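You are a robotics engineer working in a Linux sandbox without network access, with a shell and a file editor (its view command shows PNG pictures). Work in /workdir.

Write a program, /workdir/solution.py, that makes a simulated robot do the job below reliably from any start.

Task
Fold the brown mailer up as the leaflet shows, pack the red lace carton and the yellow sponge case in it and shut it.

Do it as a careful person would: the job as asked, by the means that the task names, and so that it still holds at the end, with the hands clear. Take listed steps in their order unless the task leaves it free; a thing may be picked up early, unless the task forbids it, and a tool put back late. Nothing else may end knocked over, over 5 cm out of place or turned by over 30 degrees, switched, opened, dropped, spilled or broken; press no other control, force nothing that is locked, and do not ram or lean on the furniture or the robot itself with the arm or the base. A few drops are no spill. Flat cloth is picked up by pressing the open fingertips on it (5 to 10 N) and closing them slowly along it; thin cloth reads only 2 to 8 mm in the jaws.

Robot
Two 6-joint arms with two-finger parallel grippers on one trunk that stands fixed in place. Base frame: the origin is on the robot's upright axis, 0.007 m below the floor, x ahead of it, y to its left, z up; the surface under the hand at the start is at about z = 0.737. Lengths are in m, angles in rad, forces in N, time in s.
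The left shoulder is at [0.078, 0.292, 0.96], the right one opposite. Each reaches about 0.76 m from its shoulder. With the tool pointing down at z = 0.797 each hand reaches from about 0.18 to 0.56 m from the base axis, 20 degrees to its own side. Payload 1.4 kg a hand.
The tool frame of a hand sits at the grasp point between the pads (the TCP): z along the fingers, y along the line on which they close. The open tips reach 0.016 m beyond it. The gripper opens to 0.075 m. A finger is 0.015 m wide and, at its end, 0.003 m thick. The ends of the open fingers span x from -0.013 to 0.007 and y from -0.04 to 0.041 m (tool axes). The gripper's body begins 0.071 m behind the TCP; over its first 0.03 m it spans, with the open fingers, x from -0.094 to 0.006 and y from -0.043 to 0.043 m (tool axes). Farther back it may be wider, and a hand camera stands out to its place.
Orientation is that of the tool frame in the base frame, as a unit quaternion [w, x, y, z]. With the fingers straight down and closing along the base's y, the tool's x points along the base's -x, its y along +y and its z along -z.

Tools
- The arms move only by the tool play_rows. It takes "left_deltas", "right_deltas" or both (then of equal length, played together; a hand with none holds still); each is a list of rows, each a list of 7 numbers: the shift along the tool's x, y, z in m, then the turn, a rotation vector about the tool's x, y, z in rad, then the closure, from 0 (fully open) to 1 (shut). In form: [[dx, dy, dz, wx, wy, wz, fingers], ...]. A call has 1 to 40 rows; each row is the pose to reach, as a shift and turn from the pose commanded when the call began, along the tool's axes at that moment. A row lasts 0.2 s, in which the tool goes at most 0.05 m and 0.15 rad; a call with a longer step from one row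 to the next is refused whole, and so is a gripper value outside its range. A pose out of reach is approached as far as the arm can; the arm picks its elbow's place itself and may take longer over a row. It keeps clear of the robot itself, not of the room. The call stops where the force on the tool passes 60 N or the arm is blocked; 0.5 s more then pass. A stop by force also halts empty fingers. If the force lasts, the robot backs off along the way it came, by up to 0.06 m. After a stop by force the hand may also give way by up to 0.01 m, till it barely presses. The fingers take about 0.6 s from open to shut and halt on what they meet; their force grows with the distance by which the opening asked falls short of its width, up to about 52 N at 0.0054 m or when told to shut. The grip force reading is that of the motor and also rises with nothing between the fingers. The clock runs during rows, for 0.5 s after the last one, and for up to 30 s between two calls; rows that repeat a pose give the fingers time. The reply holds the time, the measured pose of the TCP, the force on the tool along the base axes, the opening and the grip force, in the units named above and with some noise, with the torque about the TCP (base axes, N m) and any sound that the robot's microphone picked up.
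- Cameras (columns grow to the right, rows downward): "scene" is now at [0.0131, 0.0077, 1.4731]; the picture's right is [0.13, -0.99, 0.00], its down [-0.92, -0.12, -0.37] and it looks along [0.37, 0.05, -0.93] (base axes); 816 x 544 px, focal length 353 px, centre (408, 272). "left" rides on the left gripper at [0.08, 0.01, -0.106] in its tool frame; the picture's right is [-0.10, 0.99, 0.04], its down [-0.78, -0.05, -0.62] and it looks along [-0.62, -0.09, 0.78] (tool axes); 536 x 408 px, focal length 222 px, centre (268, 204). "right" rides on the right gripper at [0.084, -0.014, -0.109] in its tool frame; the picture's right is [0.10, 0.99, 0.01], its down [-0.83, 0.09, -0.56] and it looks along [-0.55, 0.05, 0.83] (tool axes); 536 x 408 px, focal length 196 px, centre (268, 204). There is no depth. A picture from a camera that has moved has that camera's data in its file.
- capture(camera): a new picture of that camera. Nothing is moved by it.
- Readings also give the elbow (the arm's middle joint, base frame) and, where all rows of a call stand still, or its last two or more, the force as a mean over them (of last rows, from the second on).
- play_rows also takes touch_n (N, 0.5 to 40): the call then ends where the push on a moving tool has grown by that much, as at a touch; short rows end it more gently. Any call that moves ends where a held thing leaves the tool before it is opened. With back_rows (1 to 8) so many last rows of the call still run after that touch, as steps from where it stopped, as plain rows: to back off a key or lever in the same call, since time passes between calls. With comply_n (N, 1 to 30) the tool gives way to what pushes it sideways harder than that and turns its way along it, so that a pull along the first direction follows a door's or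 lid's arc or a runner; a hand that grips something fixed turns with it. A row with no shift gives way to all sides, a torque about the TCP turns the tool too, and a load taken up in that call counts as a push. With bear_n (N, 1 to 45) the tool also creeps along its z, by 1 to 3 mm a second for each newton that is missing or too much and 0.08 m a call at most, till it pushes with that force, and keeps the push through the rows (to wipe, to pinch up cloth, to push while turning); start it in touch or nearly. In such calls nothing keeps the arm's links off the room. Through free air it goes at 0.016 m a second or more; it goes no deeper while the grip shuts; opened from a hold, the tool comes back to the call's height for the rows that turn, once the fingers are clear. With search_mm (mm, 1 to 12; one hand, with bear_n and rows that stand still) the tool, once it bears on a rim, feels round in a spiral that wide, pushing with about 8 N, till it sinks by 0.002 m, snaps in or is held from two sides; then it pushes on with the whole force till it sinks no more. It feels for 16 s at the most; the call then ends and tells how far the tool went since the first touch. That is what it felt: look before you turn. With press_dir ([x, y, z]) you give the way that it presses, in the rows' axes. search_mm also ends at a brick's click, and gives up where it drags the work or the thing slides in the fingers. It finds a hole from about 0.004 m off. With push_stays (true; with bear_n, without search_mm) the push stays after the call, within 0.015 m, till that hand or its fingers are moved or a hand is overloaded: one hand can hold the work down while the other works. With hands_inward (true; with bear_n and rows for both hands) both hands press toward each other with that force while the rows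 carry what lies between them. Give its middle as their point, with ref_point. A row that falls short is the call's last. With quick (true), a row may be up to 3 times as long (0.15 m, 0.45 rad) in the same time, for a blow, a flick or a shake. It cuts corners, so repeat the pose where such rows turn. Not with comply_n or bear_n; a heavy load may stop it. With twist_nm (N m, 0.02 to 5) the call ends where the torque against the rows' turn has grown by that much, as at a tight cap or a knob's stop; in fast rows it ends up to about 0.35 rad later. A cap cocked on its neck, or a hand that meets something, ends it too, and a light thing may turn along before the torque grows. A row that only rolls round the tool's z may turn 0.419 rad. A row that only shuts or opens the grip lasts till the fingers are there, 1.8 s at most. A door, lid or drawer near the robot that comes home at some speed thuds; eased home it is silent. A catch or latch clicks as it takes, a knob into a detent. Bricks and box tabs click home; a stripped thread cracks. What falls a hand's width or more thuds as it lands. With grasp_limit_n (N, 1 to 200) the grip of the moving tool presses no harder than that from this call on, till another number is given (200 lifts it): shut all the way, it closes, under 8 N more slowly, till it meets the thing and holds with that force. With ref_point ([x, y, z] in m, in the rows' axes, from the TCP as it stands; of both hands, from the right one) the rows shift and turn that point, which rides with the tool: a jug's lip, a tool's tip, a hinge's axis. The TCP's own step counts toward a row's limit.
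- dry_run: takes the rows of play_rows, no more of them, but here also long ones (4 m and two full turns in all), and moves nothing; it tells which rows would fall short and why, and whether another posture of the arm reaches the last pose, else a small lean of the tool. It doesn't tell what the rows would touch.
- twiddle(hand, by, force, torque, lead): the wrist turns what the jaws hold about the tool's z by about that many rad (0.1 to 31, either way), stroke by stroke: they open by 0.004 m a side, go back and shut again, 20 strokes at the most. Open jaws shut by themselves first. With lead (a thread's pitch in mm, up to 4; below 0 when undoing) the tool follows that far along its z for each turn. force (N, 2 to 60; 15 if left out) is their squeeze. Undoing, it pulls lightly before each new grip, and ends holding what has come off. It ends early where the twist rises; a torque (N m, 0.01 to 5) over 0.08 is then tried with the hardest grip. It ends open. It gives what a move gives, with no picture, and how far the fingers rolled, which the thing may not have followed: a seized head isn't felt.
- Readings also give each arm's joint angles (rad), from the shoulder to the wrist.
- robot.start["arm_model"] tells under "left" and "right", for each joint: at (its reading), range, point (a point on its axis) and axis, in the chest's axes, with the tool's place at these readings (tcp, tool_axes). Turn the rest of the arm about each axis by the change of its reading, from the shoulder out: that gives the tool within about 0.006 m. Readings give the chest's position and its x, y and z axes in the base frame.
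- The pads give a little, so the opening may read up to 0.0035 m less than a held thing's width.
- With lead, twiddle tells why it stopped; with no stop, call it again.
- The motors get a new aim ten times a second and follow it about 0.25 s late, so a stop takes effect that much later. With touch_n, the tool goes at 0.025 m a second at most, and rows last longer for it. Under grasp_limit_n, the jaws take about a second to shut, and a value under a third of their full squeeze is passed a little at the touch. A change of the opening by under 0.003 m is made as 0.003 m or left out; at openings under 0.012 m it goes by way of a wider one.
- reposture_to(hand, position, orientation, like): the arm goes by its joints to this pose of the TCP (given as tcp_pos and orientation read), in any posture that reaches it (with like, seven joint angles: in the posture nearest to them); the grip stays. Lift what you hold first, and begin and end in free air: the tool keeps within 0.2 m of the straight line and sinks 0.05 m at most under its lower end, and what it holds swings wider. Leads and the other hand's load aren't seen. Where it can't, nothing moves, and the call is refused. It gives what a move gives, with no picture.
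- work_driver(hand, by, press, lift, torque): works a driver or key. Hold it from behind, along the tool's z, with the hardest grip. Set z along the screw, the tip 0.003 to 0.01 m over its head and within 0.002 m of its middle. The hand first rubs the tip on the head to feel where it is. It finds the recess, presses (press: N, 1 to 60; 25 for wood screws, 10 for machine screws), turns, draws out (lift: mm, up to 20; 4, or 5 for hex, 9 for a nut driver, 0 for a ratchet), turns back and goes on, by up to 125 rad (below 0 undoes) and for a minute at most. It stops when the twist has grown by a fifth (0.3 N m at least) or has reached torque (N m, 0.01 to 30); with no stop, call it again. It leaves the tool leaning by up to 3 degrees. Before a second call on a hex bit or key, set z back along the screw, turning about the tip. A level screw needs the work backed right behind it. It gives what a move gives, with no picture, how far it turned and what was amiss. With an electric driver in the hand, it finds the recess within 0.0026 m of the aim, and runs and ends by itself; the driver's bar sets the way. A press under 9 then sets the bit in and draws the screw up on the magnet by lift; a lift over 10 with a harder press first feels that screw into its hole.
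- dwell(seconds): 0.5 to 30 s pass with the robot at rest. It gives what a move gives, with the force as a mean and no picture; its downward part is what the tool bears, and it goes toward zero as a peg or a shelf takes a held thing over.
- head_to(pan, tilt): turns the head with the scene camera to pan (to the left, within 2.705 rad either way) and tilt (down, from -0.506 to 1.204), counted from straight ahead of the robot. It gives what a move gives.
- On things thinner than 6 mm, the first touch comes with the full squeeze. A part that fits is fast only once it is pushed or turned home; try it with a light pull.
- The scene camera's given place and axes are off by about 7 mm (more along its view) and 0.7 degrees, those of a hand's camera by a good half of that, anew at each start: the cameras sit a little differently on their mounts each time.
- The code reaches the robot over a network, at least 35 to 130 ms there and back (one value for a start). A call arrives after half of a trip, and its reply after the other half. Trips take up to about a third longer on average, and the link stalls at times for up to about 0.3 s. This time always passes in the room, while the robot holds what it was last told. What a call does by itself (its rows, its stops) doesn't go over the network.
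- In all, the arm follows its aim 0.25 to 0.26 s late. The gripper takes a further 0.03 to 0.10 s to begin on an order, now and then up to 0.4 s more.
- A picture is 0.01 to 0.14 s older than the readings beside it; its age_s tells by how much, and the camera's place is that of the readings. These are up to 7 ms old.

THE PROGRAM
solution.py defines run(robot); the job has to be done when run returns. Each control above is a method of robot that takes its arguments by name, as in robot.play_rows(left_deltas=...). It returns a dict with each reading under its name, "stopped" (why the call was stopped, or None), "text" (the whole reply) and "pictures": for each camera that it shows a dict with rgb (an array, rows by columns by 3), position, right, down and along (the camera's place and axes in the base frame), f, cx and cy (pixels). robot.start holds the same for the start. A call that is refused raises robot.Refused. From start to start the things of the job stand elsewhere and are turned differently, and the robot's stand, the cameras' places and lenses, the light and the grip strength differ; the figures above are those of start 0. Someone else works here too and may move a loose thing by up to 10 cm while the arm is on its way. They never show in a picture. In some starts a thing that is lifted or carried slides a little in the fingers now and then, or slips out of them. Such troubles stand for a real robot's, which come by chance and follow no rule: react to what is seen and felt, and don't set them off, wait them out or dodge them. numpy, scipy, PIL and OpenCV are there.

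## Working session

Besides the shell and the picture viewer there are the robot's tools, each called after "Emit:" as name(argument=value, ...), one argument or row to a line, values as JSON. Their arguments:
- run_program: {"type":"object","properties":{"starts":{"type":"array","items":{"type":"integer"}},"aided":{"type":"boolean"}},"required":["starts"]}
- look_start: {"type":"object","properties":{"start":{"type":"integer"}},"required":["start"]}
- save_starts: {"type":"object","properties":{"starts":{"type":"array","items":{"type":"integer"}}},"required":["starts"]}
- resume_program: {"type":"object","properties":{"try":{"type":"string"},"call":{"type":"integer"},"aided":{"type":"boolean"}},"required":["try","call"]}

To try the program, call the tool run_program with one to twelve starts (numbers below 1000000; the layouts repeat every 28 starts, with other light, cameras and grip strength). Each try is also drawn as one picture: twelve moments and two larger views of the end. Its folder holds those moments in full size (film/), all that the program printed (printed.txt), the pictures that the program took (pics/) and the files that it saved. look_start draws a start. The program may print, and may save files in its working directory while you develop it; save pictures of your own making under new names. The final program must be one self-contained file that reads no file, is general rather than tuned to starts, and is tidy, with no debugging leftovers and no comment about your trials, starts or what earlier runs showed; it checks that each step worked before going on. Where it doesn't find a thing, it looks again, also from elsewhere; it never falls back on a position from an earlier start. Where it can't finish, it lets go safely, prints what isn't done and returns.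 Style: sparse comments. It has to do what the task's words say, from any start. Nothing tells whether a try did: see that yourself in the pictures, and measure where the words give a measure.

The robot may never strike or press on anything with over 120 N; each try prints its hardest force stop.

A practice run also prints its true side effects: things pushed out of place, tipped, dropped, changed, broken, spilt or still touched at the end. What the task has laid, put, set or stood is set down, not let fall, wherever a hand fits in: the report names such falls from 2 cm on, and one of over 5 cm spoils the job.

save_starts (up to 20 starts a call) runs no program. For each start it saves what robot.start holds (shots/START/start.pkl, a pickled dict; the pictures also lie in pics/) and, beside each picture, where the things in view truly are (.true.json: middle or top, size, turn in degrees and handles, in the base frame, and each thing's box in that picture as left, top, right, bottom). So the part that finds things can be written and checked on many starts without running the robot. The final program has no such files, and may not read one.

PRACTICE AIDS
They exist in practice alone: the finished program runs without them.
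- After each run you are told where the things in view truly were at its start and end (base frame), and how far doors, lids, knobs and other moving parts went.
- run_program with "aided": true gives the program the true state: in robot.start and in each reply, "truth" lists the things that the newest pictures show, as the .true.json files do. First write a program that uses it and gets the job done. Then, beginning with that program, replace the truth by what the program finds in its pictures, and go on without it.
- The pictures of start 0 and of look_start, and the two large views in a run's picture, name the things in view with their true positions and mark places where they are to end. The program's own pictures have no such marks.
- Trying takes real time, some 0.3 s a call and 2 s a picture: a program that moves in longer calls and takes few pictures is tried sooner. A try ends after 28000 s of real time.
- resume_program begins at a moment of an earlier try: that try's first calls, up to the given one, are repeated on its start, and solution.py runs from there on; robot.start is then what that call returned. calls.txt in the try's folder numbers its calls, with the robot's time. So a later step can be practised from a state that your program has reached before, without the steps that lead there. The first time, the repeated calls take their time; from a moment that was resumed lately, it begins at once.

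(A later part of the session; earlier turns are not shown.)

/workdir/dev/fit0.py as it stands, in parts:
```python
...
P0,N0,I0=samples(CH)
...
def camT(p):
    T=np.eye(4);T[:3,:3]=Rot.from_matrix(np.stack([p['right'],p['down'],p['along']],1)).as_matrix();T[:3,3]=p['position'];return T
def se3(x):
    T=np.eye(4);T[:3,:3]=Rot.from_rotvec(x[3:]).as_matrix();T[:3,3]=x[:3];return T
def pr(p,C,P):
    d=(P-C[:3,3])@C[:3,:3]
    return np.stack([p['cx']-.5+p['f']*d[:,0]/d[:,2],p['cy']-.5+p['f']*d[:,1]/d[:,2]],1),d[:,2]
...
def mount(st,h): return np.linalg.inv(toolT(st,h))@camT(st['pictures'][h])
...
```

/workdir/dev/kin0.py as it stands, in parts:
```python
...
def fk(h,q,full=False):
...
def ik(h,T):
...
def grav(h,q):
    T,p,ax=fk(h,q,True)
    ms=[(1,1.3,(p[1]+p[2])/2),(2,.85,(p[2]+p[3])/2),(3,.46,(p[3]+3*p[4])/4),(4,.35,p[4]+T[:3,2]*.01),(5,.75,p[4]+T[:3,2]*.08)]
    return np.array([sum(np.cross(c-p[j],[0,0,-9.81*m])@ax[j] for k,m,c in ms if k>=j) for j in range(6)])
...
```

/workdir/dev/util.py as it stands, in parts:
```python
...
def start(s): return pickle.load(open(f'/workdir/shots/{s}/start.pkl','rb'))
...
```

Emit:
run_program(
  starts=[13,21],
  aided=true,
)

```text
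start 13: the program ran to its end; ended at 140 s after 125 calls; force stops 0; side effects: none; picture: runs/005_start13/film.png
truly, at the start (base frame, m): brown mailer middle [0.386, 0.013, 0.733], turned -95.0 degrees; red lace carton middle [0.41, 0.41, 0.741], turned 165.0 degrees; brown mailer inside top [0.39, 0.013, 0.735], turned -95.0 degrees; yellow sponge case middle [0.406, -0.316, 0.741], turned -24.0 degrees; brown mailer right front ear middle [0.278, -0.113, 0.733], turned to -0.0 degrees (shut 90.0, open 0.0); brown mailer left wall top middle [0.402, 0.187, 0.733], turned to 0.0 degrees (shut 90.0, open 0.0); brown mailer left outer wall middle [0.399, 0.152, 0.733], turned to 0.0 degrees (shut 90.0, open 0.0); brown mailer left front ear middle [0.302, 0.156, 0.733], turned to -0.0 degrees (shut 90.0, open 0.0); brown mailer right outer wall middle [0.374, -0.126, 0.733], turned to 0.0 degrees (shut 90.0, open 0.0); brown mailer left inner wall middle [0.405, 0.221, 0.733], turned to 0.0 degrees (shut 90.0, open 0.0); brown mailer right wall top middle [0.371, -0.161, 0.733], turned to 0.0 degrees (shut 90.0, open 0.0); brown mailer right inner wall middle [0.368, -0.195, 0.733], turned to 0.0 degrees (shut 90.0, open 0.0); brown mailer front wall middle [0.289, 0.022, 0.733], turned to 0.0 degrees (shut 90.0, open 0.0); brown mailer left back ear middle [0.495, 0.139, 0.733], turned to 0.0 degrees (shut 90.0, open 0.0); brown mailer right back ear middle [0.471, -0.13, 0.733], turned to 0.0 degrees (shut 90.0, open 0.0); brown mailer back wall middle [0.484, 0.004, 0.733], turned to -0.0 degrees (shut 90.0, open 0.0)
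truly, at the end (base frame, m): brown mailer middle [0.386, 0.013, 0.733], turned -95.0 degrees; red lace carton middle [0.41, 0.41, 0.741], turned 165.0 degrees; brown mailer inside top [0.39, 0.013, 0.735], turned -95.0 degrees; yellow sponge case middle [0.406, -0.316, 0.741], turned -24.0 degrees; brown mailer left inner wall middle [0.405, 0.221, 0.733], turned to 0.0 degrees (shut 90.0, open 0.0); brown mailer right inner wall middle [0.368, -0.195, 0.733], turned to 0.0 degrees (shut 90.0, open 0.0); brown mailer left wall top middle [0.402, 0.187, 0.733], turned to 0.0 degrees (shut 90.0, open 0.0); brown mailer left front ear middle [0.302, 0.156, 0.733], turned to -0.0 degrees (shut 90.0, open 0.0); brown mailer right wall top middle [0.371, -0.161, 0.733], turned to 0.0 degrees (shut 90.0, open 0.0); brown mailer left outer wall middle [0.399, 0.152, 0.733], turned to 0.0 degrees (shut 90.0, open 0.0); brown mailer right outer wall middle [0.374, -0.126, 0.733], turned to 0.0 degrees (shut 90.0, open 0.0); brown mailer right front ear middle [0.278, -0.113, 0.733], turned to -0.0 degrees (shut 90.0, open 0.0)
truly, parts that move: brown mailer right front ear turns from 90 (shut) to 0 (open) degrees: -0 at the start, -0 to -0 on the way, -0 at the end; brown mailer left wall top turns from 90 (shut) to 0 (open) degrees: 0 at the start, 0 to 0 on the way, 0 at the end; brown mailer left outer wall turns from 90 (shut) to 0 (open) degrees: 0 at the start, 0 to 0 on the way, 0 at the end; brown mailer left front ear turns from 90 (shut) to 0 (open) degrees: -0 at the start, -0 to -0 on the way, -0 at the end; brown mailer right outer wall turns from 90 (shut) to 0 (open) degrees: 0 at the start, 0 to 0 on the way, 0 at the end; brown mailer left inner wall turns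 from 90 (shut) to 0 (open) degrees: 0 at the start, 0 to 0 on the way, 0 at the end; brown mailer right wall top turns from 90 (shut) to 0 (open) degrees: 0 at the start, 0 to 0 on the way, 0 at the end; brown mailer right inner wall turns from 90 (shut) to 0 (open) degrees: 0 at the start, 0 to 0 on the way, 0 at the end

start 21: the program ran to its end; ended at 137 s after 125 calls; force stops 0; side effects: none; picture: runs/005_start21/film.png
truly, at the start (base frame, m): brown mailer middle [0.415, -0.007, 0.727], turned -91.0 degrees; red lace carton middle [0.452, 0.403, 0.734], turned 175.0 degrees; brown mailer inside top [0.419, -0.007, 0.728], turned -91.0 degrees; yellow sponge case middle [0.421, -0.311, 0.734], turned -134.0 degrees; brown mailer left front ear middle [0.321, 0.13, 0.727], turned to -0.0 degrees (shut 90.0, open 0.0); brown mailer right front ear middle [0.316, -0.14, 0.727], turned to -0.0 degrees (shut 90.0, open 0.0); brown mailer right outer wall middle [0.412, -0.147, 0.727], turned to 0.0 degrees (shut 90.0, open 0.0); brown mailer left outer wall middle [0.418, 0.133, 0.727], turned to 0.0 degrees (shut 90.0, open 0.0); brown mailer front wall middle [0.318, -0.005, 0.727], turned to 0.0 degrees (shut 90.0, open 0.0); brown mailer right wall top middle [0.412, -0.182, 0.727], turned to 0.0 degrees (shut 90.0, open 0.0); brown mailer left wall top middle [0.419, 0.168, 0.727], turned to 0.0 degrees (shut 90.0, open 0.0); brown mailer right inner wall middle [0.411, -0.216, 0.727], turned to 0.0 degrees (shut 90.0, open 0.0); brown mailer left inner wall middle [0.42, 0.202, 0.727], turned to 0.0 degrees (shut 90.0, open 0.0); brown mailer right back ear middle [0.509, -0.144, 0.727], turned to 0.0 degrees (shut 90.0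, open 0.0); brown mailer left back ear middle [0.515, 0.125, 0.727], turned to 0.0 degrees (shut 90.0, open 0.0); brown mailer back wall middle [0.513, -0.009, 0.727], turned to -0.0 degrees (shut 90.0, open 0.0)
truly, at the end (base frame, m): brown mailer middle [0.415, -0.007, 0.727], turned -91.0 degrees; red lace carton middle [0.452, 0.403, 0.734], turned 175.0 degrees; brown mailer inside top [0.419, -0.007, 0.728], turned -91.0 degrees; yellow sponge case middle [0.421, -0.311, 0.734], turned -134.0 degrees; brown mailer right inner wall middle [0.411, -0.216, 0.727], turned to 0.0 degrees (shut 90.0, open 0.0); brown mailer left inner wall middle [0.42, 0.202, 0.727], turned to 0.0 degrees (shut 90.0, open 0.0); brown mailer right wall top middle [0.412, -0.182, 0.727], turned to 0.0 degrees (shut 90.0, open 0.0); brown mailer right front ear middle [0.316, -0.14, 0.727], turned to -0.0 degrees (shut 90.0, open 0.0); brown mailer left wall top middle [0.419, 0.168, 0.727], turned to 0.0 degrees (shut 90.0, open 0.0); brown mailer right outer wall middle [0.412, -0.147, 0.727], turned to 0.0 degrees (shut 90.0, open 0.0); brown mailer left front ear middle [0.321, 0.13, 0.727], turned to -0.0 degrees (shut 90.0, open 0.0); brown mailer left outer wall middle [0.418, 0.133, 0.727], turned to 0.0 degrees (shut 90.0, open 0.0)
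truly, parts that move: brown mailer left front ear turns from 90 (shut) to 0 (open) degrees: -0 at the start, -0 to -0 on the way, -0 at the end; brown mailer right front ear turns from 90 (shut) to 0 (open) degrees: -0 at the start, -0 to -0 on the way, -0 at the end; brown mailer right outer wall turns from 90 (shut) to 0 (open) degrees: 0 at the start, 0 to 0 on the way, 0 at the end; brown mailer left outer wall turns from 90 (shut) to 0 (open) degrees: 0 at the start, 0 to 0 on the way, 0 at the end; brown mailer front wall turns from 90 (shut) to 0 (open) degrees: 0 at the start, 0 to 0 on the way, 0 at the end; brown mailer right wall top turns from 90 (shut) to 0 (open) degrees: 0 at the start, 0 to 0 on the way, 0 at the end; brown mailer left wall top turns from 90 (shut) to 0 (open) degrees: 0 at the start, 0 to 0 on the way, 0 at the end; brown mailer right inner wall turns from 90 (shut) to 0 (open) degrees: 0 at the start, 0 to 0 on the way, 0 at the end
```

```bash
cd /workdir/dev; cat ../runs/005*/printed.txt | grep -v "^left\|^right\|^chest\|^head" | head -20; python3 fit0.py 005_start21 005_start13 | tail -40 | cut -c1-140
```

```text
right [ 0.33 -0.    0.92] cmd err [-0.4 -0.4  0.4] n 291 med 0.26 dTCP [ 3.9  7.  -8.5] rot [ 2.  -0.8 -1.3]
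right [ 0.36  -0.121  0.82 ] cmd err [-0.5 -0.6  0.3] n 158 med 0.24 dTCP [ 6.2  5.  -7.8] rot [ 1.9 -1.8 -1.3]
right [ 0.441 -0.19   0.8  ] cmd err [ 1.1  0.1 -0.4] n 144 med 0.24 dTCP [ 7.9  1.6 -9.2] rot [ 2.  -2.2 -1.3]
right [ 0.36  -0.119  0.82 ] cmd err [-0.3  0.6  0.3] n 159 med 0.24 dTCP [ 5.9  5.  -8.2] rot [ 1.9 -1.8 -1.3]
right [ 0.501 -0.13   0.8  ] cmd err [0.6 0.2 0.1] n 145 med 0.25 dTCP [ 6.7  2.4 -5.8] rot [ 2.3 -1.7 -1. ]
right [ 0.581 -0.111  0.799] cmd err [ 0.5 -1.1 -0.6] n 110 med 0.24 dTCP [ 5.6  1.3 -0.9] rot [ 2.1 -1.9 -0.9]
right [ 0.658 -0.05   0.81 ] cmd err [-1.5 -0.3 -0.1] n 71 med 0.24 dTCP [4.6 4.8 2.4] rot [ 2.2 -1.6  0.2]
right [ 0.619 -0.119  0.848] cmd err [-0.6  0.8 -2. ] n 176 med 0.26 dTCP [-0.5  8.9 -2.9] rot [ 2.3 -1.5 -0.4]
right [ 0.32  -0.02   0.791] cmd err [ 0.  -0.   1.2] n 263 med 0.26 dTCP [ 4.9  5.5 -8.9] rot [ 1.8 -1.1 -1.5]
right [ 0.28 -0.12  0.78] cmd err [-0.2  0.4 -0.2] n 180 med 0.24 dTCP [ 5.4  5.6 -7.9] rot [ 1.9 -1.5 -1.4]
right [ 0.359 -0.121  0.821] cmd err [-0.9 -0.6  1.2] n 157 med 0.23 dTCP [ 6.4  4.6 -7.9] rot [ 1.8 -1.8 -1.4]
right [ 0.36  -0.12   0.801] cmd err [-0.5 -0.3  0.7] n 253 med 0.25 dTCP [ 2.4  8.7 -9.2] rot [ 2.2 -1.5 -1.6]
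right [ 0.359 -0.15   0.8  ] cmd err [-1.  -0.1 -0.3] n 197 med 0.25 dTCP [ -5.    9.8 -10.1] rot [ 2.5 -1.4 -1.4]
right [ 0.361 -0.119  0.819] cmd err [ 0.6  0.7 -0.8] n 157 med 0.25 dTCP [ 5.7  5.5 -8.1] rot [ 1.8 -1.7 -1.2]
right [ 0.36  -0.12   0.799] cmd err [ 0.3 -0.1 -0.6] n 138 med 0.24 dTCP [ 4.9 -4.1 -7.4] rot [ 1.6 -1.8 -1.2]
right [ 0.361 -0.119  0.821] cmd err [1.3 1.  0.9] n 157 med 0.25 dTCP [ 6.4  4.2 -8. ] rot [ 1.8 -1.8 -1.5]
right [ 0.38 -0.12  0.84] cmd err [-0.3  0.   0.4] n 212 med 0.24 dTCP [-5.3 11.1 -1. ] rot [ 2.  -1.3 -0.8]
right [ 0.361 -0.121  0.82 ] cmd err [ 0.6 -0.8  0.4] n 226 med 0.25 dTCP [ 6.1  5.9 -1.9] rot [ 1.4 -1.5 -0.9]
right [ 0.36  -0.119  0.821] cmd err [0.3 0.7 0.6] n 195 med 0.24 dTCP [6.7 4.9 0.2] rot [ 2.5 -1.2 -0.5]
right [ 0.33  -0.001  0.92 ] cmd err [ 0.3 -0.9  0.3] n 292 med 0.26 dTCP [ 5.   6.1 -8.4] rot [ 1.9 -0.9 -1.5]
left [ 0.331 -0.002  0.918] cmd err [ 1.3 -2.  -1.8] n 293 med 0.25 dTCP [3.2 7.4 3.2] rot [2.7 1.1 2.1]
left [0.359 0.12  0.822] cmd err [-1.5 -0.3  2. ] n 205 med 0.25 dTCP [1.8 8.1 4.4] rot [1.9 1.4 2.2]
left [0.441 0.19  0.801] cmd err [ 0.9 -0.1  0.9] n 150 med 0.24 dTCP [1.  5.9 4.9] rot [1.1 1.8 2. ]
left [0.361 0.121 0.819] cmd err [ 0.6  1.4 -1.2] n 204 med 0.26 dTCP [1.2 7.7 4. ] rot [1.8 1.4 2.1]
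left [0.501 0.131 0.802] cmd err [1.1 1.4 1.5] n 132 med 0.23 dTCP [-2.1  6.1  4.2] rot [1.2 2.1 2.1]
left [0.581 0.109 0.801] cmd err [ 0.8 -0.6  1.2] n 123 med 0.24 dTCP [-3.2  8.7 -1.6] rot [0.2 1.7 1.8]
left [0.661 0.047 0.814] cmd err [ 1.  -2.6  3.6] n 77 med 0.25 dTCP [-8.   5.4 -4.7] rot [0.6 2.  2. ]
left [0.619 0.12  0.849] cmd err [-0.9 -0.1 -1.2] n 162 med 0.24 dTCP [-4.8  6.3 -5.8] rot [-0.2  1.8  1.8]
left [0.321 0.02  0.789] cmd err [ 1.3  0.4 -1.1] n 260 med 0.25 dTCP [ 3.6 10.7  3.2] rot [2.8 1.  2.2]
left [0.281 0.119 0.781] cmd err [ 1.1 -0.9  0.8] n 214 med 0.25 dTCP [1.5 9.7 5.3] rot [2.3 1.2 2.3]
left [0.361 0.12  0.822] cmd err [ 1.  -0.4  2.1] n 206 med 0.25 dTCP [1.9 7.6 4.6] rot [1.9 1.4 2.1]
left [0.36  0.119 0.8  ] cmd err [ 0.3 -0.6  0.2] n 235 med 0.24 dTCP [2.7 9.6 5. ] rot [2.  1.5 2.4]
left [0.359 0.151 0.801] cmd err [-0.6  0.7  0.9] n 200 med 0.25 dTCP [2.1 9.3 3.9] rot [1.6 1.5 2.1]
left [0.359 0.119 0.819] cmd err [-0.6 -1.  -1.1] n 205 med 0.25 dTCP [1.4 7.  4.2] rot [1.9 1.4 1.9]
left [0.359 0.121 0.8  ] cmd err [-0.5  0.9 -0.3] n 138 med 0.25 dTCP [0.9 8.5 2.6] rot [1.5 1.6 1.8]
left [0.361 0.12  0.82 ] cmd err [ 0.6 -0.2 -0.1] n 205 med 0.25 dTCP [1.9 8.1 4.8] rot [1.9 1.3 2.3]
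left [0.38 0.12 0.84] cmd err [-0.3 -0.3  0.2] n 219 med 0.25 dTCP [-0.5 10.5  0.2] rot [1.6 2.8 1.9]
left [0.36  0.12  0.821] cmd err [ 0.2 -0.5  1.1] n 262 med 0.26 dTCP [0.8 7.9 2.6] rot [1.5 3.2 1.8]
left [0.359 0.12  0.819] cmd err [-0.7  0.3 -1. ] n 186 med 0.23 dTCP [-3.4  8.7  1. ] rot [1.2 1.5 1.9]
left [0.33  0.    0.921] cmd err [0.3 0.2 0.6] n 294 med 0.25 dTCP [4.1 9.  3.2] rot [2.7 1.1 2.3]
```

```bash
cd /workdir/dev && cat > kin1.py <<'EOF'
from kin0 import *
import sys
def skew(v): return np.array([[0,-v[2],v[1]],[v[2],0,-v[0]],[-v[1],v[0],0]])
def load(run):
    st,M,out=pickle.load(open(f'fit_{run}.pkl','rb')); D=[]
    for c,r,C,ok,e,m,P in out[1:]:
        p=r['pictures'][c]; T0=camT(p)@np.linalg.inv(mount(st,c)); q=ik(c,T0)
        T=np.stack([-N0[:,1],N0[:,0],N0[:,2]],1); uv=pr(p,C,P)[0]
        t=pr(p,C,P+T*1e-3)[0]-uv; t/=np.linalg.norm(t,axis=1)[:,None]; n=np.stack([-t[:,1],t[:,0]],1)
        ok=np.where(ok)[0][abs(e)<1.5]
        Dl=M@C@np.linalg.inv(camT(p)); t0=T0[:3,3]
        y=np.r_[Dl[:3,:3]@t0+Dl[:3,3]-t0,Rot.from_matrix(Dl[:3,:3]).as_rotvec()]
        S=se3(np.r_[t0,0,0,0]); J=[]
        for k in range(6):
            x=np.zeros(6);x[k]=1e-5
            J.append(((pr(p,np.linalg.inv(M)@S@se3(x)@np.linalg.inv(S)@M@C,P)[0]-uv)*n).sum(1)[ok]/1e-5)
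        J=np.array(J).T/.6
        cov=np.linalg.inv(J.T@J)+np.diag([.0003]*3+[.001]*3)**2
        D.append((c,q,y,np.linalg.cholesky(np.linalg.inv(cov)).T,camT(p)))
    return D,M
def cols(c,q,Cm,M):
    T,p,ax=fk(c,q,True); t=T[:3,3]; g=grav(c,q)
    rot=lambda a,o: np.r_[np.cross(a,t-o),a]; tr=lambda a: np.r_[a,0,0,0]
    G={}
    G['off']=([rot(a,o) for a,o in zip(ax,p)],.025)
    G['camt']=([tr(a) for a in T[:3,:3].T],.004)
    G['camr']=([rot(a,Cm[:3,3]) for a in T[:3,:3].T],.006)
    G['sag']=([rot(a,o)*k for a,o,k in zip(ax,p,g)],.01)
    G['play']=([rot(a,o)*np.tanh(k/.1) for a,o,k in zip(ax,p,g)],.005)
    G['gain']=([rot(a,o)*k for a,o,k in zip(ax,p,q-[.5,.6,1.5,1,1.57,0])],.01)
    G['sin']=([rot(a,o)*f(k) for f in (np.sin,np.cos) for a,o,k in zip(ax,p,q)],.01)
    G['baser']=([rot(a,p[0]) for a in np.eye(3)[:2]],.01)
    G['baset']=([tr(a) for a in np.eye(3)],.004)
    G['len']=([tr((b-a)/np.linalg.norm(b-a)) for a,b in zip(p[:4],p[1:5])],.002)
    G['toolr']=([rot(a,t) for a in T[:3,:3].T],.025)
    G['axes']=([rot(v,p[j]) for j in (1,2,3) for u in [(p[j+1]-p[j])/np.linalg.norm(p[j+1]-p[j])] for v in (u,np.cross(u,ax[j]))],.005)
    G['M']=([tr(a) for a in np.eye(3)]+[rot([0,0,1],M[:3,3])*4],.0005)
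    return G
if __name__=='__main__':
  DD=[load(r) for r in ('005_start13','005_start21')]
  for keys in (['off'],['off','sag'],['off','toolr'],['off','baser'],['off','baset'],['off','len'],['off','gain'],['off','sin'],['off','play'],['off','axes'],['off','baser','baset'],['off','baset','sag'],['off','baset','sag','play'],['off','baset','sag','toolr'],['off','baset','sag','baser'],['off','baset','sag','gain'],['off','baser','baset','sag','len','toolr','gain','axes','play']):
    keys=keys+['camt','camr','M']; out=[];xs=[];ev=0
    for D,M in DD:
        for h in ('right','left'):
            A=[];b=[];A0=[];b0=[]
            for c,q,y,W,Cm in D:
                if c!=h: continue
                G=cols(c,q,Cm,M); a=np.concatenate([np.array(G[k][0])*G[k][1] for k in keys]).T
                A.append(W@a);b.append(W@y);A0.append(a);b0.append(y)
            A=np.vstack(A);b=np.concatenate(b); Hs=A.T@A+np.eye(A.shape[1]);x=np.linalg.solve(Hs,A.T@b)
            ev+=((A@x-b)**2).sum()+x@x+np.linalg.slogdet(Hs)[1]
            out.append((np.std(A@x-b),np.std((np.array(A0)@x-b0)[:,:3])*1e3)); xs.append(x*np.concatenate([[G[k][1]]*len(G[k][0]) for k in keys]))
    print(keys[:-3],'evid %.0f'%ev,np.array(out).T.round(2).tolist())
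    if keys[:-3]==['off','baset','sag','play']: print((np.array(xs)*1e3).round(1))
EOF
python3 kin1.py
```

```text
['off'] evid 12686 [[2.53, 2.63, 8.64, 2.95], [0.92, 0.97, 12.14, 0.99]]
['off', 'sag'] evid 11761 [[2.34, 2.36, 8.38, 2.68], [0.9, 0.88, 11.9, 0.93]]
['off', 'toolr'] evid 12709 [[2.53, 2.63, 8.64, 2.95], [0.92, 0.97, 12.14, 0.99]]
['off', 'baser'] evid 11059 [[2.29, 2.16, 8.3, 1.96], [0.9, 0.94, 12.09, 0.83]]
['off', 'baset'] evid 11875 [[2.37, 2.57, 8.59, 2.94], [0.83, 0.96, 12.04, 1.0]]
['off', 'len'] evid 9870 [[2.26, 2.42, 7.23, 2.73], [0.85, 0.84, 11.45, 0.9]]
['off', 'gain'] evid 10860 [[2.25, 2.37, 7.98, 2.64], [0.84, 0.92, 11.8, 0.97]]
['off', 'sin'] evid 9927 [[2.19, 2.16, 7.48, 2.5], [0.82, 0.88, 11.68, 0.95]]
['off', 'play'] evid 12252 [[2.48, 2.52, 8.49, 2.88], [0.89, 0.95, 12.04, 0.96]]
['off', 'axes'] evid 11898 [[2.41, 2.51, 8.32, 2.8], [0.87, 0.95, 12.21, 0.98]]
['off', 'baser', 'baset'] evid 10240 [[2.07, 2.09, 8.24, 1.94], [0.8, 0.92, 11.99, 0.82]]
['off', 'baset', 'sag'] evid 11035 [[2.18, 2.3, 8.35, 2.67], [0.77, 0.9, 11.82, 0.94]]
['off', 'baset', 'sag', 'play'] evid 10816 [[2.13, 2.22, 8.25, 2.56], [0.76, 0.87, 11.92, 0.93]]
[[ -2.2  -1.6  -8.4 -38.7 -19.4  19.8  -8.8  -4.8  -1.7   0.    0.    2.2   5.7 -22.8  -0.    0.   -0.1  -0.3  -1.3   6.1  -0.   -7.5   2.2   6.2   2.7  -3.9   0.6  -0.1  -0.1  -0.   -0.1]
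 [  2.8   4.2  -1.2  33.4  13.6  37.2   9.1   2.6  -1.4   0.   -0.1   1.1  11.2 -29.5   0.    0.    0.2  -0.   -1.7   8.3   0.    0.2   0.9  -6.4  -2.8  -3.7  -2.4   0.1   0.   -0.   -0.2]
 [-14.4  39.7 -64.  130.9 -14.8  -9.   12.2  -7.   -6.3   0.   -0.1   2.5   8.9 -77.2  -0.    0.    1.6  -2.6   2.9  18.4  -0.   -2.1   0.9   4.   -0.3   1.9  -0.7   0.2  -0.1  -0.1   0.4]
 [ -1.3  -6.6  12.8   1.7 -13.4   0.2   5.    5.7  -0.7   0.   -0.1   1.3  13.  -34.7   0.    0.   -0.3   0.5  -3.8   8.    0.    5.2  -0.4  -1.1  -1.    0.6   0.2   0.1   0.1  -0.   -0.2]]
['off', 'baset', 'sag', 'toolr'] evid 11059 [[2.18, 2.3, 8.35, 2.67], [0.77, 0.9, 11.82, 0.94]]
['off', 'baset', 'sag', 'baser'] evid 9604 [[1.89, 1.81, 8.06, 1.63], [0.76, 0.87, 11.85, 0.78]]
['off', 'baset', 'sag', 'gain'] evid 9867 [[2.02, 2.16, 7.83, 2.49], [0.7, 0.87, 11.76, 0.92]]
['off', 'baser', 'baset', 'sag', 'len', 'toolr', 'gain', 'axes', 'play'] evid 7181 [[1.72, 1.58, 6.57, 1.42], [0.69, 0.78, 11.15, 0.67]]
```

```bash
mkdir -p /workdir/src && cd /workdir/src && cat > a_geom.py <<'EOF'
"""Folds the mailer, packs the carton and the case in it and shuts it.

Lengths are in mm; poses are 4x4 matrices. The box frame has its origin on the
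table under the middle of the mailer's floor, X to the right, Y toward the lid.
"""
import cv2
import numpy as np
from scipy.ndimage import map_coordinates
from scipy.spatial.transform import Rotation

HANDS = ("left", "right")
SIDE = {"left": -1, "right": 1}
OTHER = {"left": "right", "right": "left"}
MAX_OPENING = 75.0


class Failed(Exception):
    pass


def sind(a):
    return np.sin(np.radians(a))


def cosd(a):
    return np.cos(np.radians(a))


def unit(v):
    return v / np.maximum(np.linalg.norm(v, axis=-1, keepdims=True), 1e-9)


def rot(v):
    return cv2.Rodrigues(np.array(v, float))[0]


def rotvec(R):
    return Rotation.from_matrix(R).as_rotvec()


def pose(p=(0, 0, 0), R=np.eye(3)):
    T = np.eye(4)
    T[:3, :3], T[:3, 3] = R, p
    return T


def inv(T):
    return pose(-T[:3, 3] @ T[:3, :3], T[:3, :3].T)


def apply(T, points):
    return np.asarray(points, float) @ T[:3, :3].T + T[:3, 3]


def planar(x, y, z, yaw):
    return pose((x, y, z), rot([0, 0, np.radians(yaw)]))


def nudged(T, twist):
    """T shifted and turned about its own origin, along the outer axes."""
    return pose(T[:3, 3] + twist[:3], rot(twist[3:]) @ T[:3, :3])


def between(A, B):
    return np.r_[B[:3, 3] - A[:3, 3], rotvec(B[:3, :3] @ A[:3, :3].T)]


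# ---------------------------------------------------------------- the arms

WRIST_TO_TCP = np.array([44.0, 0, 166.2])
TIP = pose((0, 0, 16.0))
JOINT_RANGE = np.array([[-2.583, 3.019], [-1.536, 2.059], [0.45, 3.054],
                        [-1.536, 1.536], [0.035, 3.107], [-2.059, 2.059]])


def joints_for(hand, T):
    """Joint angles for a TCP pose; NaN where it is too far."""
    s, R = SIDE[hand], T[:3, :3]
    w = T[:3, 3] - R @ WRIST_TO_TCP - [60, -300 * s, 960]
    azimuth = np.arctan2(w[1], w[0])
    A = rot([0, 0, -azimuth]) @ R
    swing, pitch = -np.arcsin(A[1, 2]), np.arctan2(A[0, 2], A[2, 2]) % (2 * np.pi)
    B = rot([-swing, 0, 0]) @ rot([0, -pitch, 0]) @ A
    r = np.hypot(w[0], w[1]) - 20 - 74.1 * np.sin(pitch)
    z = w[2] - 74.1 * np.cos(pitch)
    upper, fore = 264.0, np.hypot(60, 245)
    c = (r * r + z * z - upper ** 2 - fore ** 2) / (2 * upper * fore)
    bend = np.arccos(c) if abs(c) <= 1 else np.nan
    shoulder = np.arctan2(r, z) - np.arctan2(fore * np.sin(bend), upper + fore * np.cos(bend))
    elbow = bend + np.arctan2(60, 245)
    return np.array([s * azimuth, shoulder, elbow, pitch - shoulder - elbow,
                     np.pi / 2 + s * swing, s * np.arctan2(B[1, 0], B[0, 0])])


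def joint_margin(q):
    if np.isnan(q).any():
        return -1.0
    return min((q - JOINT_RANGE[:, 0]).min(), (JOINT_RANGE[:, 1] - q).min())


def chain(hand, q):
    """The TCP pose, and a point on and the direction of each joint's axis."""
    s = SIDE[hand]
    R = rot([0, 0, s * q[0]])
    points = [np.array([60, -300.0 * s, 960])]
    axes = [np.array([0, 0, 1.0 * s])] + [R[:, 1]] * 3
    points.append(points[0] + 20 * R[:, 0])
    for angle, link in zip(q[1:4], ([0, 0, 264], [-60, 0, 245], [0, 0, 74.1])):
        R = R @ rot([0, angle, 0])
        points.append(points[-1] + R @ link)
    axes.append(s * R[:, 0])
    R = R @ rot([s * (q[4] - np.pi / 2), 0, 0]) @ rot([0, 0, s * q[5]])
    axes.append(s * R[:, 2])
    return pose(points[-1] + R @ WRIST_TO_TCP, R), np.array(points + points[-1:]), np.array(axes)


def error_basis(hand, q):
    """Columns: what one standard deviation of each flaw of the arm does to the TCP."""
    T, points, axes = chain(hand, q)
    tcp, along = T[:3, 3], T[:3, 2]

    def turns(a, p):
        return np.hstack([np.cross(a, tcp - p), a])

    def shifts(a):
        return np.hstack([a, 0 * a])

    centres = np.array([points[0], points[1:3].mean(0), points[2:4].mean(0), points[4],
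                        points[4] + 10 * along, points[4] + 80 * along])
    weights = np.outer([0, 1.3, 0.85, 0.46, 0.35, 0.75], [0, 0, -9.81e-3])
    load = np.array([np.cross(centres[j:] - points[j], weights[j:]).sum(0) @ axes[j]
                     for j in range(6)])
    J = turns(axes, points)
    travel = q - [0.5, 0.6, 1.6, 0.8, 1.57, 0]
    return np.vstack([J * np.c_[[0.01, 0.01, 0.012, 0.03, 0.025, 0.03]],
                      (J * np.c_[load * [0, 0.0005, 0.002, 0.01, 0.03, 0]])[1:5],
                      J * np.c_[0.004 * travel],
                      0.01 * turns(np.eye(3)[:2], points[0]),
                      5 * shifts(np.eye(3)),
                      1.5 * shifts(unit(np.diff(points[1:5], axis=0)))]).T


ARM_FLAWS = 24
EOF
cat > d_motion.py <<'EOF'


# ---------------------------------------------------------------- moving

UPRIGHT = np.array([[0, -1, 0], [-1, 0, 0], [0, 0, -1.0]])
AHEAD = planar(0, 0, 0, -90)


def aim(spin=0, to_x=0, to_y=0):
    """Fingers down and camera at the front, spun about Z, then pointed toward X and Y (degrees)."""
    return rot(np.radians([to_y, -to_x, 0])) @ rot([0, 0, np.radians(spin)]) @ UPRIGHT


def tcp_reading(reply, hand):
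    w, x, y, z = reply[hand + "_orientation"]
    return pose(1000 * np.array(reply[hand + "_tcp_pos"]), Rotation.from_quat([x, y, z, w]).as_matrix())


class Arms:
    """Moves the true fingertips along waypoints: (position, orientation, opening)."""

    def __init__(self, robot, world):
        self.robot, self.world, self.reply = robot, world, robot.start
        self.command = {h: tcp_reading(robot.start, h) for h in HANDS}
        self.opening = {h: min(1000 * robot.start[h + "_width"], MAX_OPENING) for h in HANDS}
        self.heard = ""

    def target(self, hand):
        return self.world.true_tcp(hand, self.command[hand]) @ TIP

    def tip(self, hand):
        return self.world.true_tcp(hand, tcp_reading(self.reply, hand)) @ TIP

    def width(self, hand):
        return 1000 * self.reply[hand + "_width"]

    def move(self, frame, paths, speed=150, settle=0, **options):
        """Both hands pass their n-th waypoints together; speed is in mm/s."""
        tracks = {h: [(self.target(h), self.opening[h])] for h in paths}
        for i in range(max(map(len, paths.values()))):
            legs, count = {}, 1
            for h, path in paths.items():
                p, R, opening = path[min(i, len(path) - 1)]
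                T, was = tracks[h][-1]
                twist = between(T, frame @ pose(p, R))
                legs[h] = T, twist, was, opening
                count = max(count, np.linalg.norm(twist[:3]) / (0.2 * speed),
                            np.linalg.norm(twist[3:]) / 0.13, abs(opening - was) / 25)
            count = int(np.ceil(count - 0.02))
            for h, (T, twist, was, opening) in legs.items():
                tracks[h] += [(nudged(T, twist * k / count), was + (opening - was) * k / count)
                              for k in range(1, count + 1)]
        rows = {h: [(self.world.command_for(h, T @ inv(TIP)), opening)
                    for T, opening in track[1:] + track[-1:] * settle] for h, track in tracks.items()}
        for i in range(0, max(map(len, rows.values())), 40):
            self.play({h: r[i:i + 40] for h, r in rows.items()}, options)

    def play(self, rows, options):
        deltas = {}
        for h, track in rows.items():
            steps = [(inv(self.command[h]) @ T, opening) for T, opening in track]
            deltas[h + "_deltas"] = [np.r_[D[:3, 3] / 1000, rotvec(D[:3, :3]),
                                           np.clip(1 - opening / MAX_OPENING, 0, 1)].tolist()
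                                     for D, opening in steps]
        self.reply = self.robot.play_rows(**deltas, **options)
        for h, track in rows.items():
            self.command[h], self.opening[h] = track[-1]
        dev_played(self, rows)  # DEV
        if self.reply["stopped"]:
            for h in rows:
                self.command[h] = tcp_reading(self.reply, h)
            raise Failed("a move was stopped: " + str(self.reply["stopped"]))
EOF
cat > b_model.py <<'EOF'


# ---------------------------------------------------------------- the mailer

HALF_THICKNESS = 1.5


def mirrored(half):
    return half + [(-x, y) for x, y in reversed(half)]


def make_panels():
    """name: (parent, point on the crease, crease axis, outline in the flat blank)."""
    panels = {
        "floor": (None, (0, 0), (1, 0), mirrored([(108.3, 66.5), (108.3, -66.5)])),
        "front": ("floor", (0, -66.5), (-1, 0),
                  mirrored([(105, -66.5), (105, -129.5), (10, -129.5), (5, -121)])),
        "back": ("floor", (0, 66.5), (1, 0), mirrored([(105, 129.5), (105, 66.5)])),
        "lid": ("back", (0, 129.5), (1, 0), mirrored([(97, 259.2), (97, 129.5)])),
        "tuck": ("lid", (0, 259.2), (1, 0), mirrored([(75, 316), (87, 311), (92.5, 298), (93.2, 259.2)])),
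    }
    ear = [(105, 127.2), (143, 124.3), (168, 111.3), (168, 74), (164, 70), (105, 70)]
    wing = [(97, 251.8), (151.9, 232.6), (151.8, 186.5), (143, 170), (134, 156), (125, 145.5),
            (116, 137.5), (107, 132.5), (97, 131.5)]
    for hand, s in SIDE.items():
        for name, parent, x, outline in (
                ("front ear", "front", 105, [(x, -y) for x, y in reversed(ear)]),
                ("back ear", "back", 105, ear),
                ("wing", "lid", 97, wing),
                ("outer", "floor", 108.3, [(108.3, 68), (171.3, 68), (171.3, -68), (108.3, -68)]),
                ("top", hand + " outer", 171.3, [(171.3, 63.5), (178.1, 63.5), (178.1, -63.5), (171.3, -63.5)]),
                ("inner", hand + " top", 178.1, [(178.1, 63.5), (240, 60.5), (240, 48), (243, 46), (243, 24),
                                                 (240, 22), (240, -22), (243, -24), (243, -46), (240, -48),
                                                 (240, -60.5), (178.1, -63.5)])):
            panels[f"{hand} {name}"] = (parent, (s * x, 0), (0, -s), [(s * x, y) for x, y in outline][::s])
    return {name: (parent, np.array([*point, HALF_THICKNESS]), np.array([*axis, 0.0]),
                   np.array([(x, y, HALF_THICKNESS) for x, y in outline]))
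            for name, (parent, point, axis, outline) in panels.items()}


PANELS = make_panels()
NAMES = list(PANELS)
CREASES = NAMES[1:]


def panel_poses(folds):
    poses = {None: np.eye(4)}
    for name, (parent, point, axis, _) in PANELS.items():
        R = rot(axis * np.radians(folds.get(name, 0)))
        poses[name] = poses[parent] @ pose(point - R @ point, R)
    return np.array([poses[name] for name in NAMES])


def make_edge_samples(spacing=5):
    panel, points, tangents = [], [], []
    for i, name in enumerate(NAMES):
        outline = PANELS[name][3]
        for a, b in zip(outline, np.roll(outline, -1, 0)):
            length = np.linalg.norm(b - a)
            if length > 8:
                for u in np.linspace(3, length - 3, int(length / spacing)):
                    panel.append(i)
                    points.append(a + u * unit(b - a))
                    tangents.append(unit(b - a))
    return np.array(panel), np.array(points), np.array(tangents)


def hangs_on(name, crease):
    return name is not None and (name == crease or hangs_on(PANELS[name][0], crease))


EDGE_PANEL, EDGE_POINT, EDGE_TANGENT = make_edge_samples()
CARRIES = np.array([[hangs_on(name, crease) for crease in CREASES] for name in NAMES])


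def in_polygon(outline, xy):
    a, b = outline[None, :, :2], np.roll(outline, -1, 0)[None, :, :2]
    x, y = xy[:, None, 0], xy[:, None, 1]
    spans = (a[..., 1] > y) != (b[..., 1] > y)
    at = a[..., 0] + (y - a[..., 1]) * (b[..., 0] - a[..., 0]) / (b[..., 1] - a[..., 1] + 1e-12)
    return (spans & (x < at)).sum(1) % 2 == 1


def first_hit(poses, eye, points):
    """Distance along each ray from the eye through a point to the nearest panel, and that panel."""
    depth, which = np.full(len(points), np.inf), np.full(len(points), -1)
    rays = unit(points - eye)
    for i, (name, T) in enumerate(zip(NAMES, poses)):
        origin, d = apply(inv(T), eye), rays @ T[:3, :3]
        t = (HALF_THICKNESS - origin[2]) / (d[:, 2] + 1e-12)
        hit = (t > 0) & (t < depth) & in_polygon(PANELS[name][3], origin + t[:, None] * d)
        depth[hit], which[hit] = t[hit], i
    return depth, which
EOF
```

```text
(no output)
```

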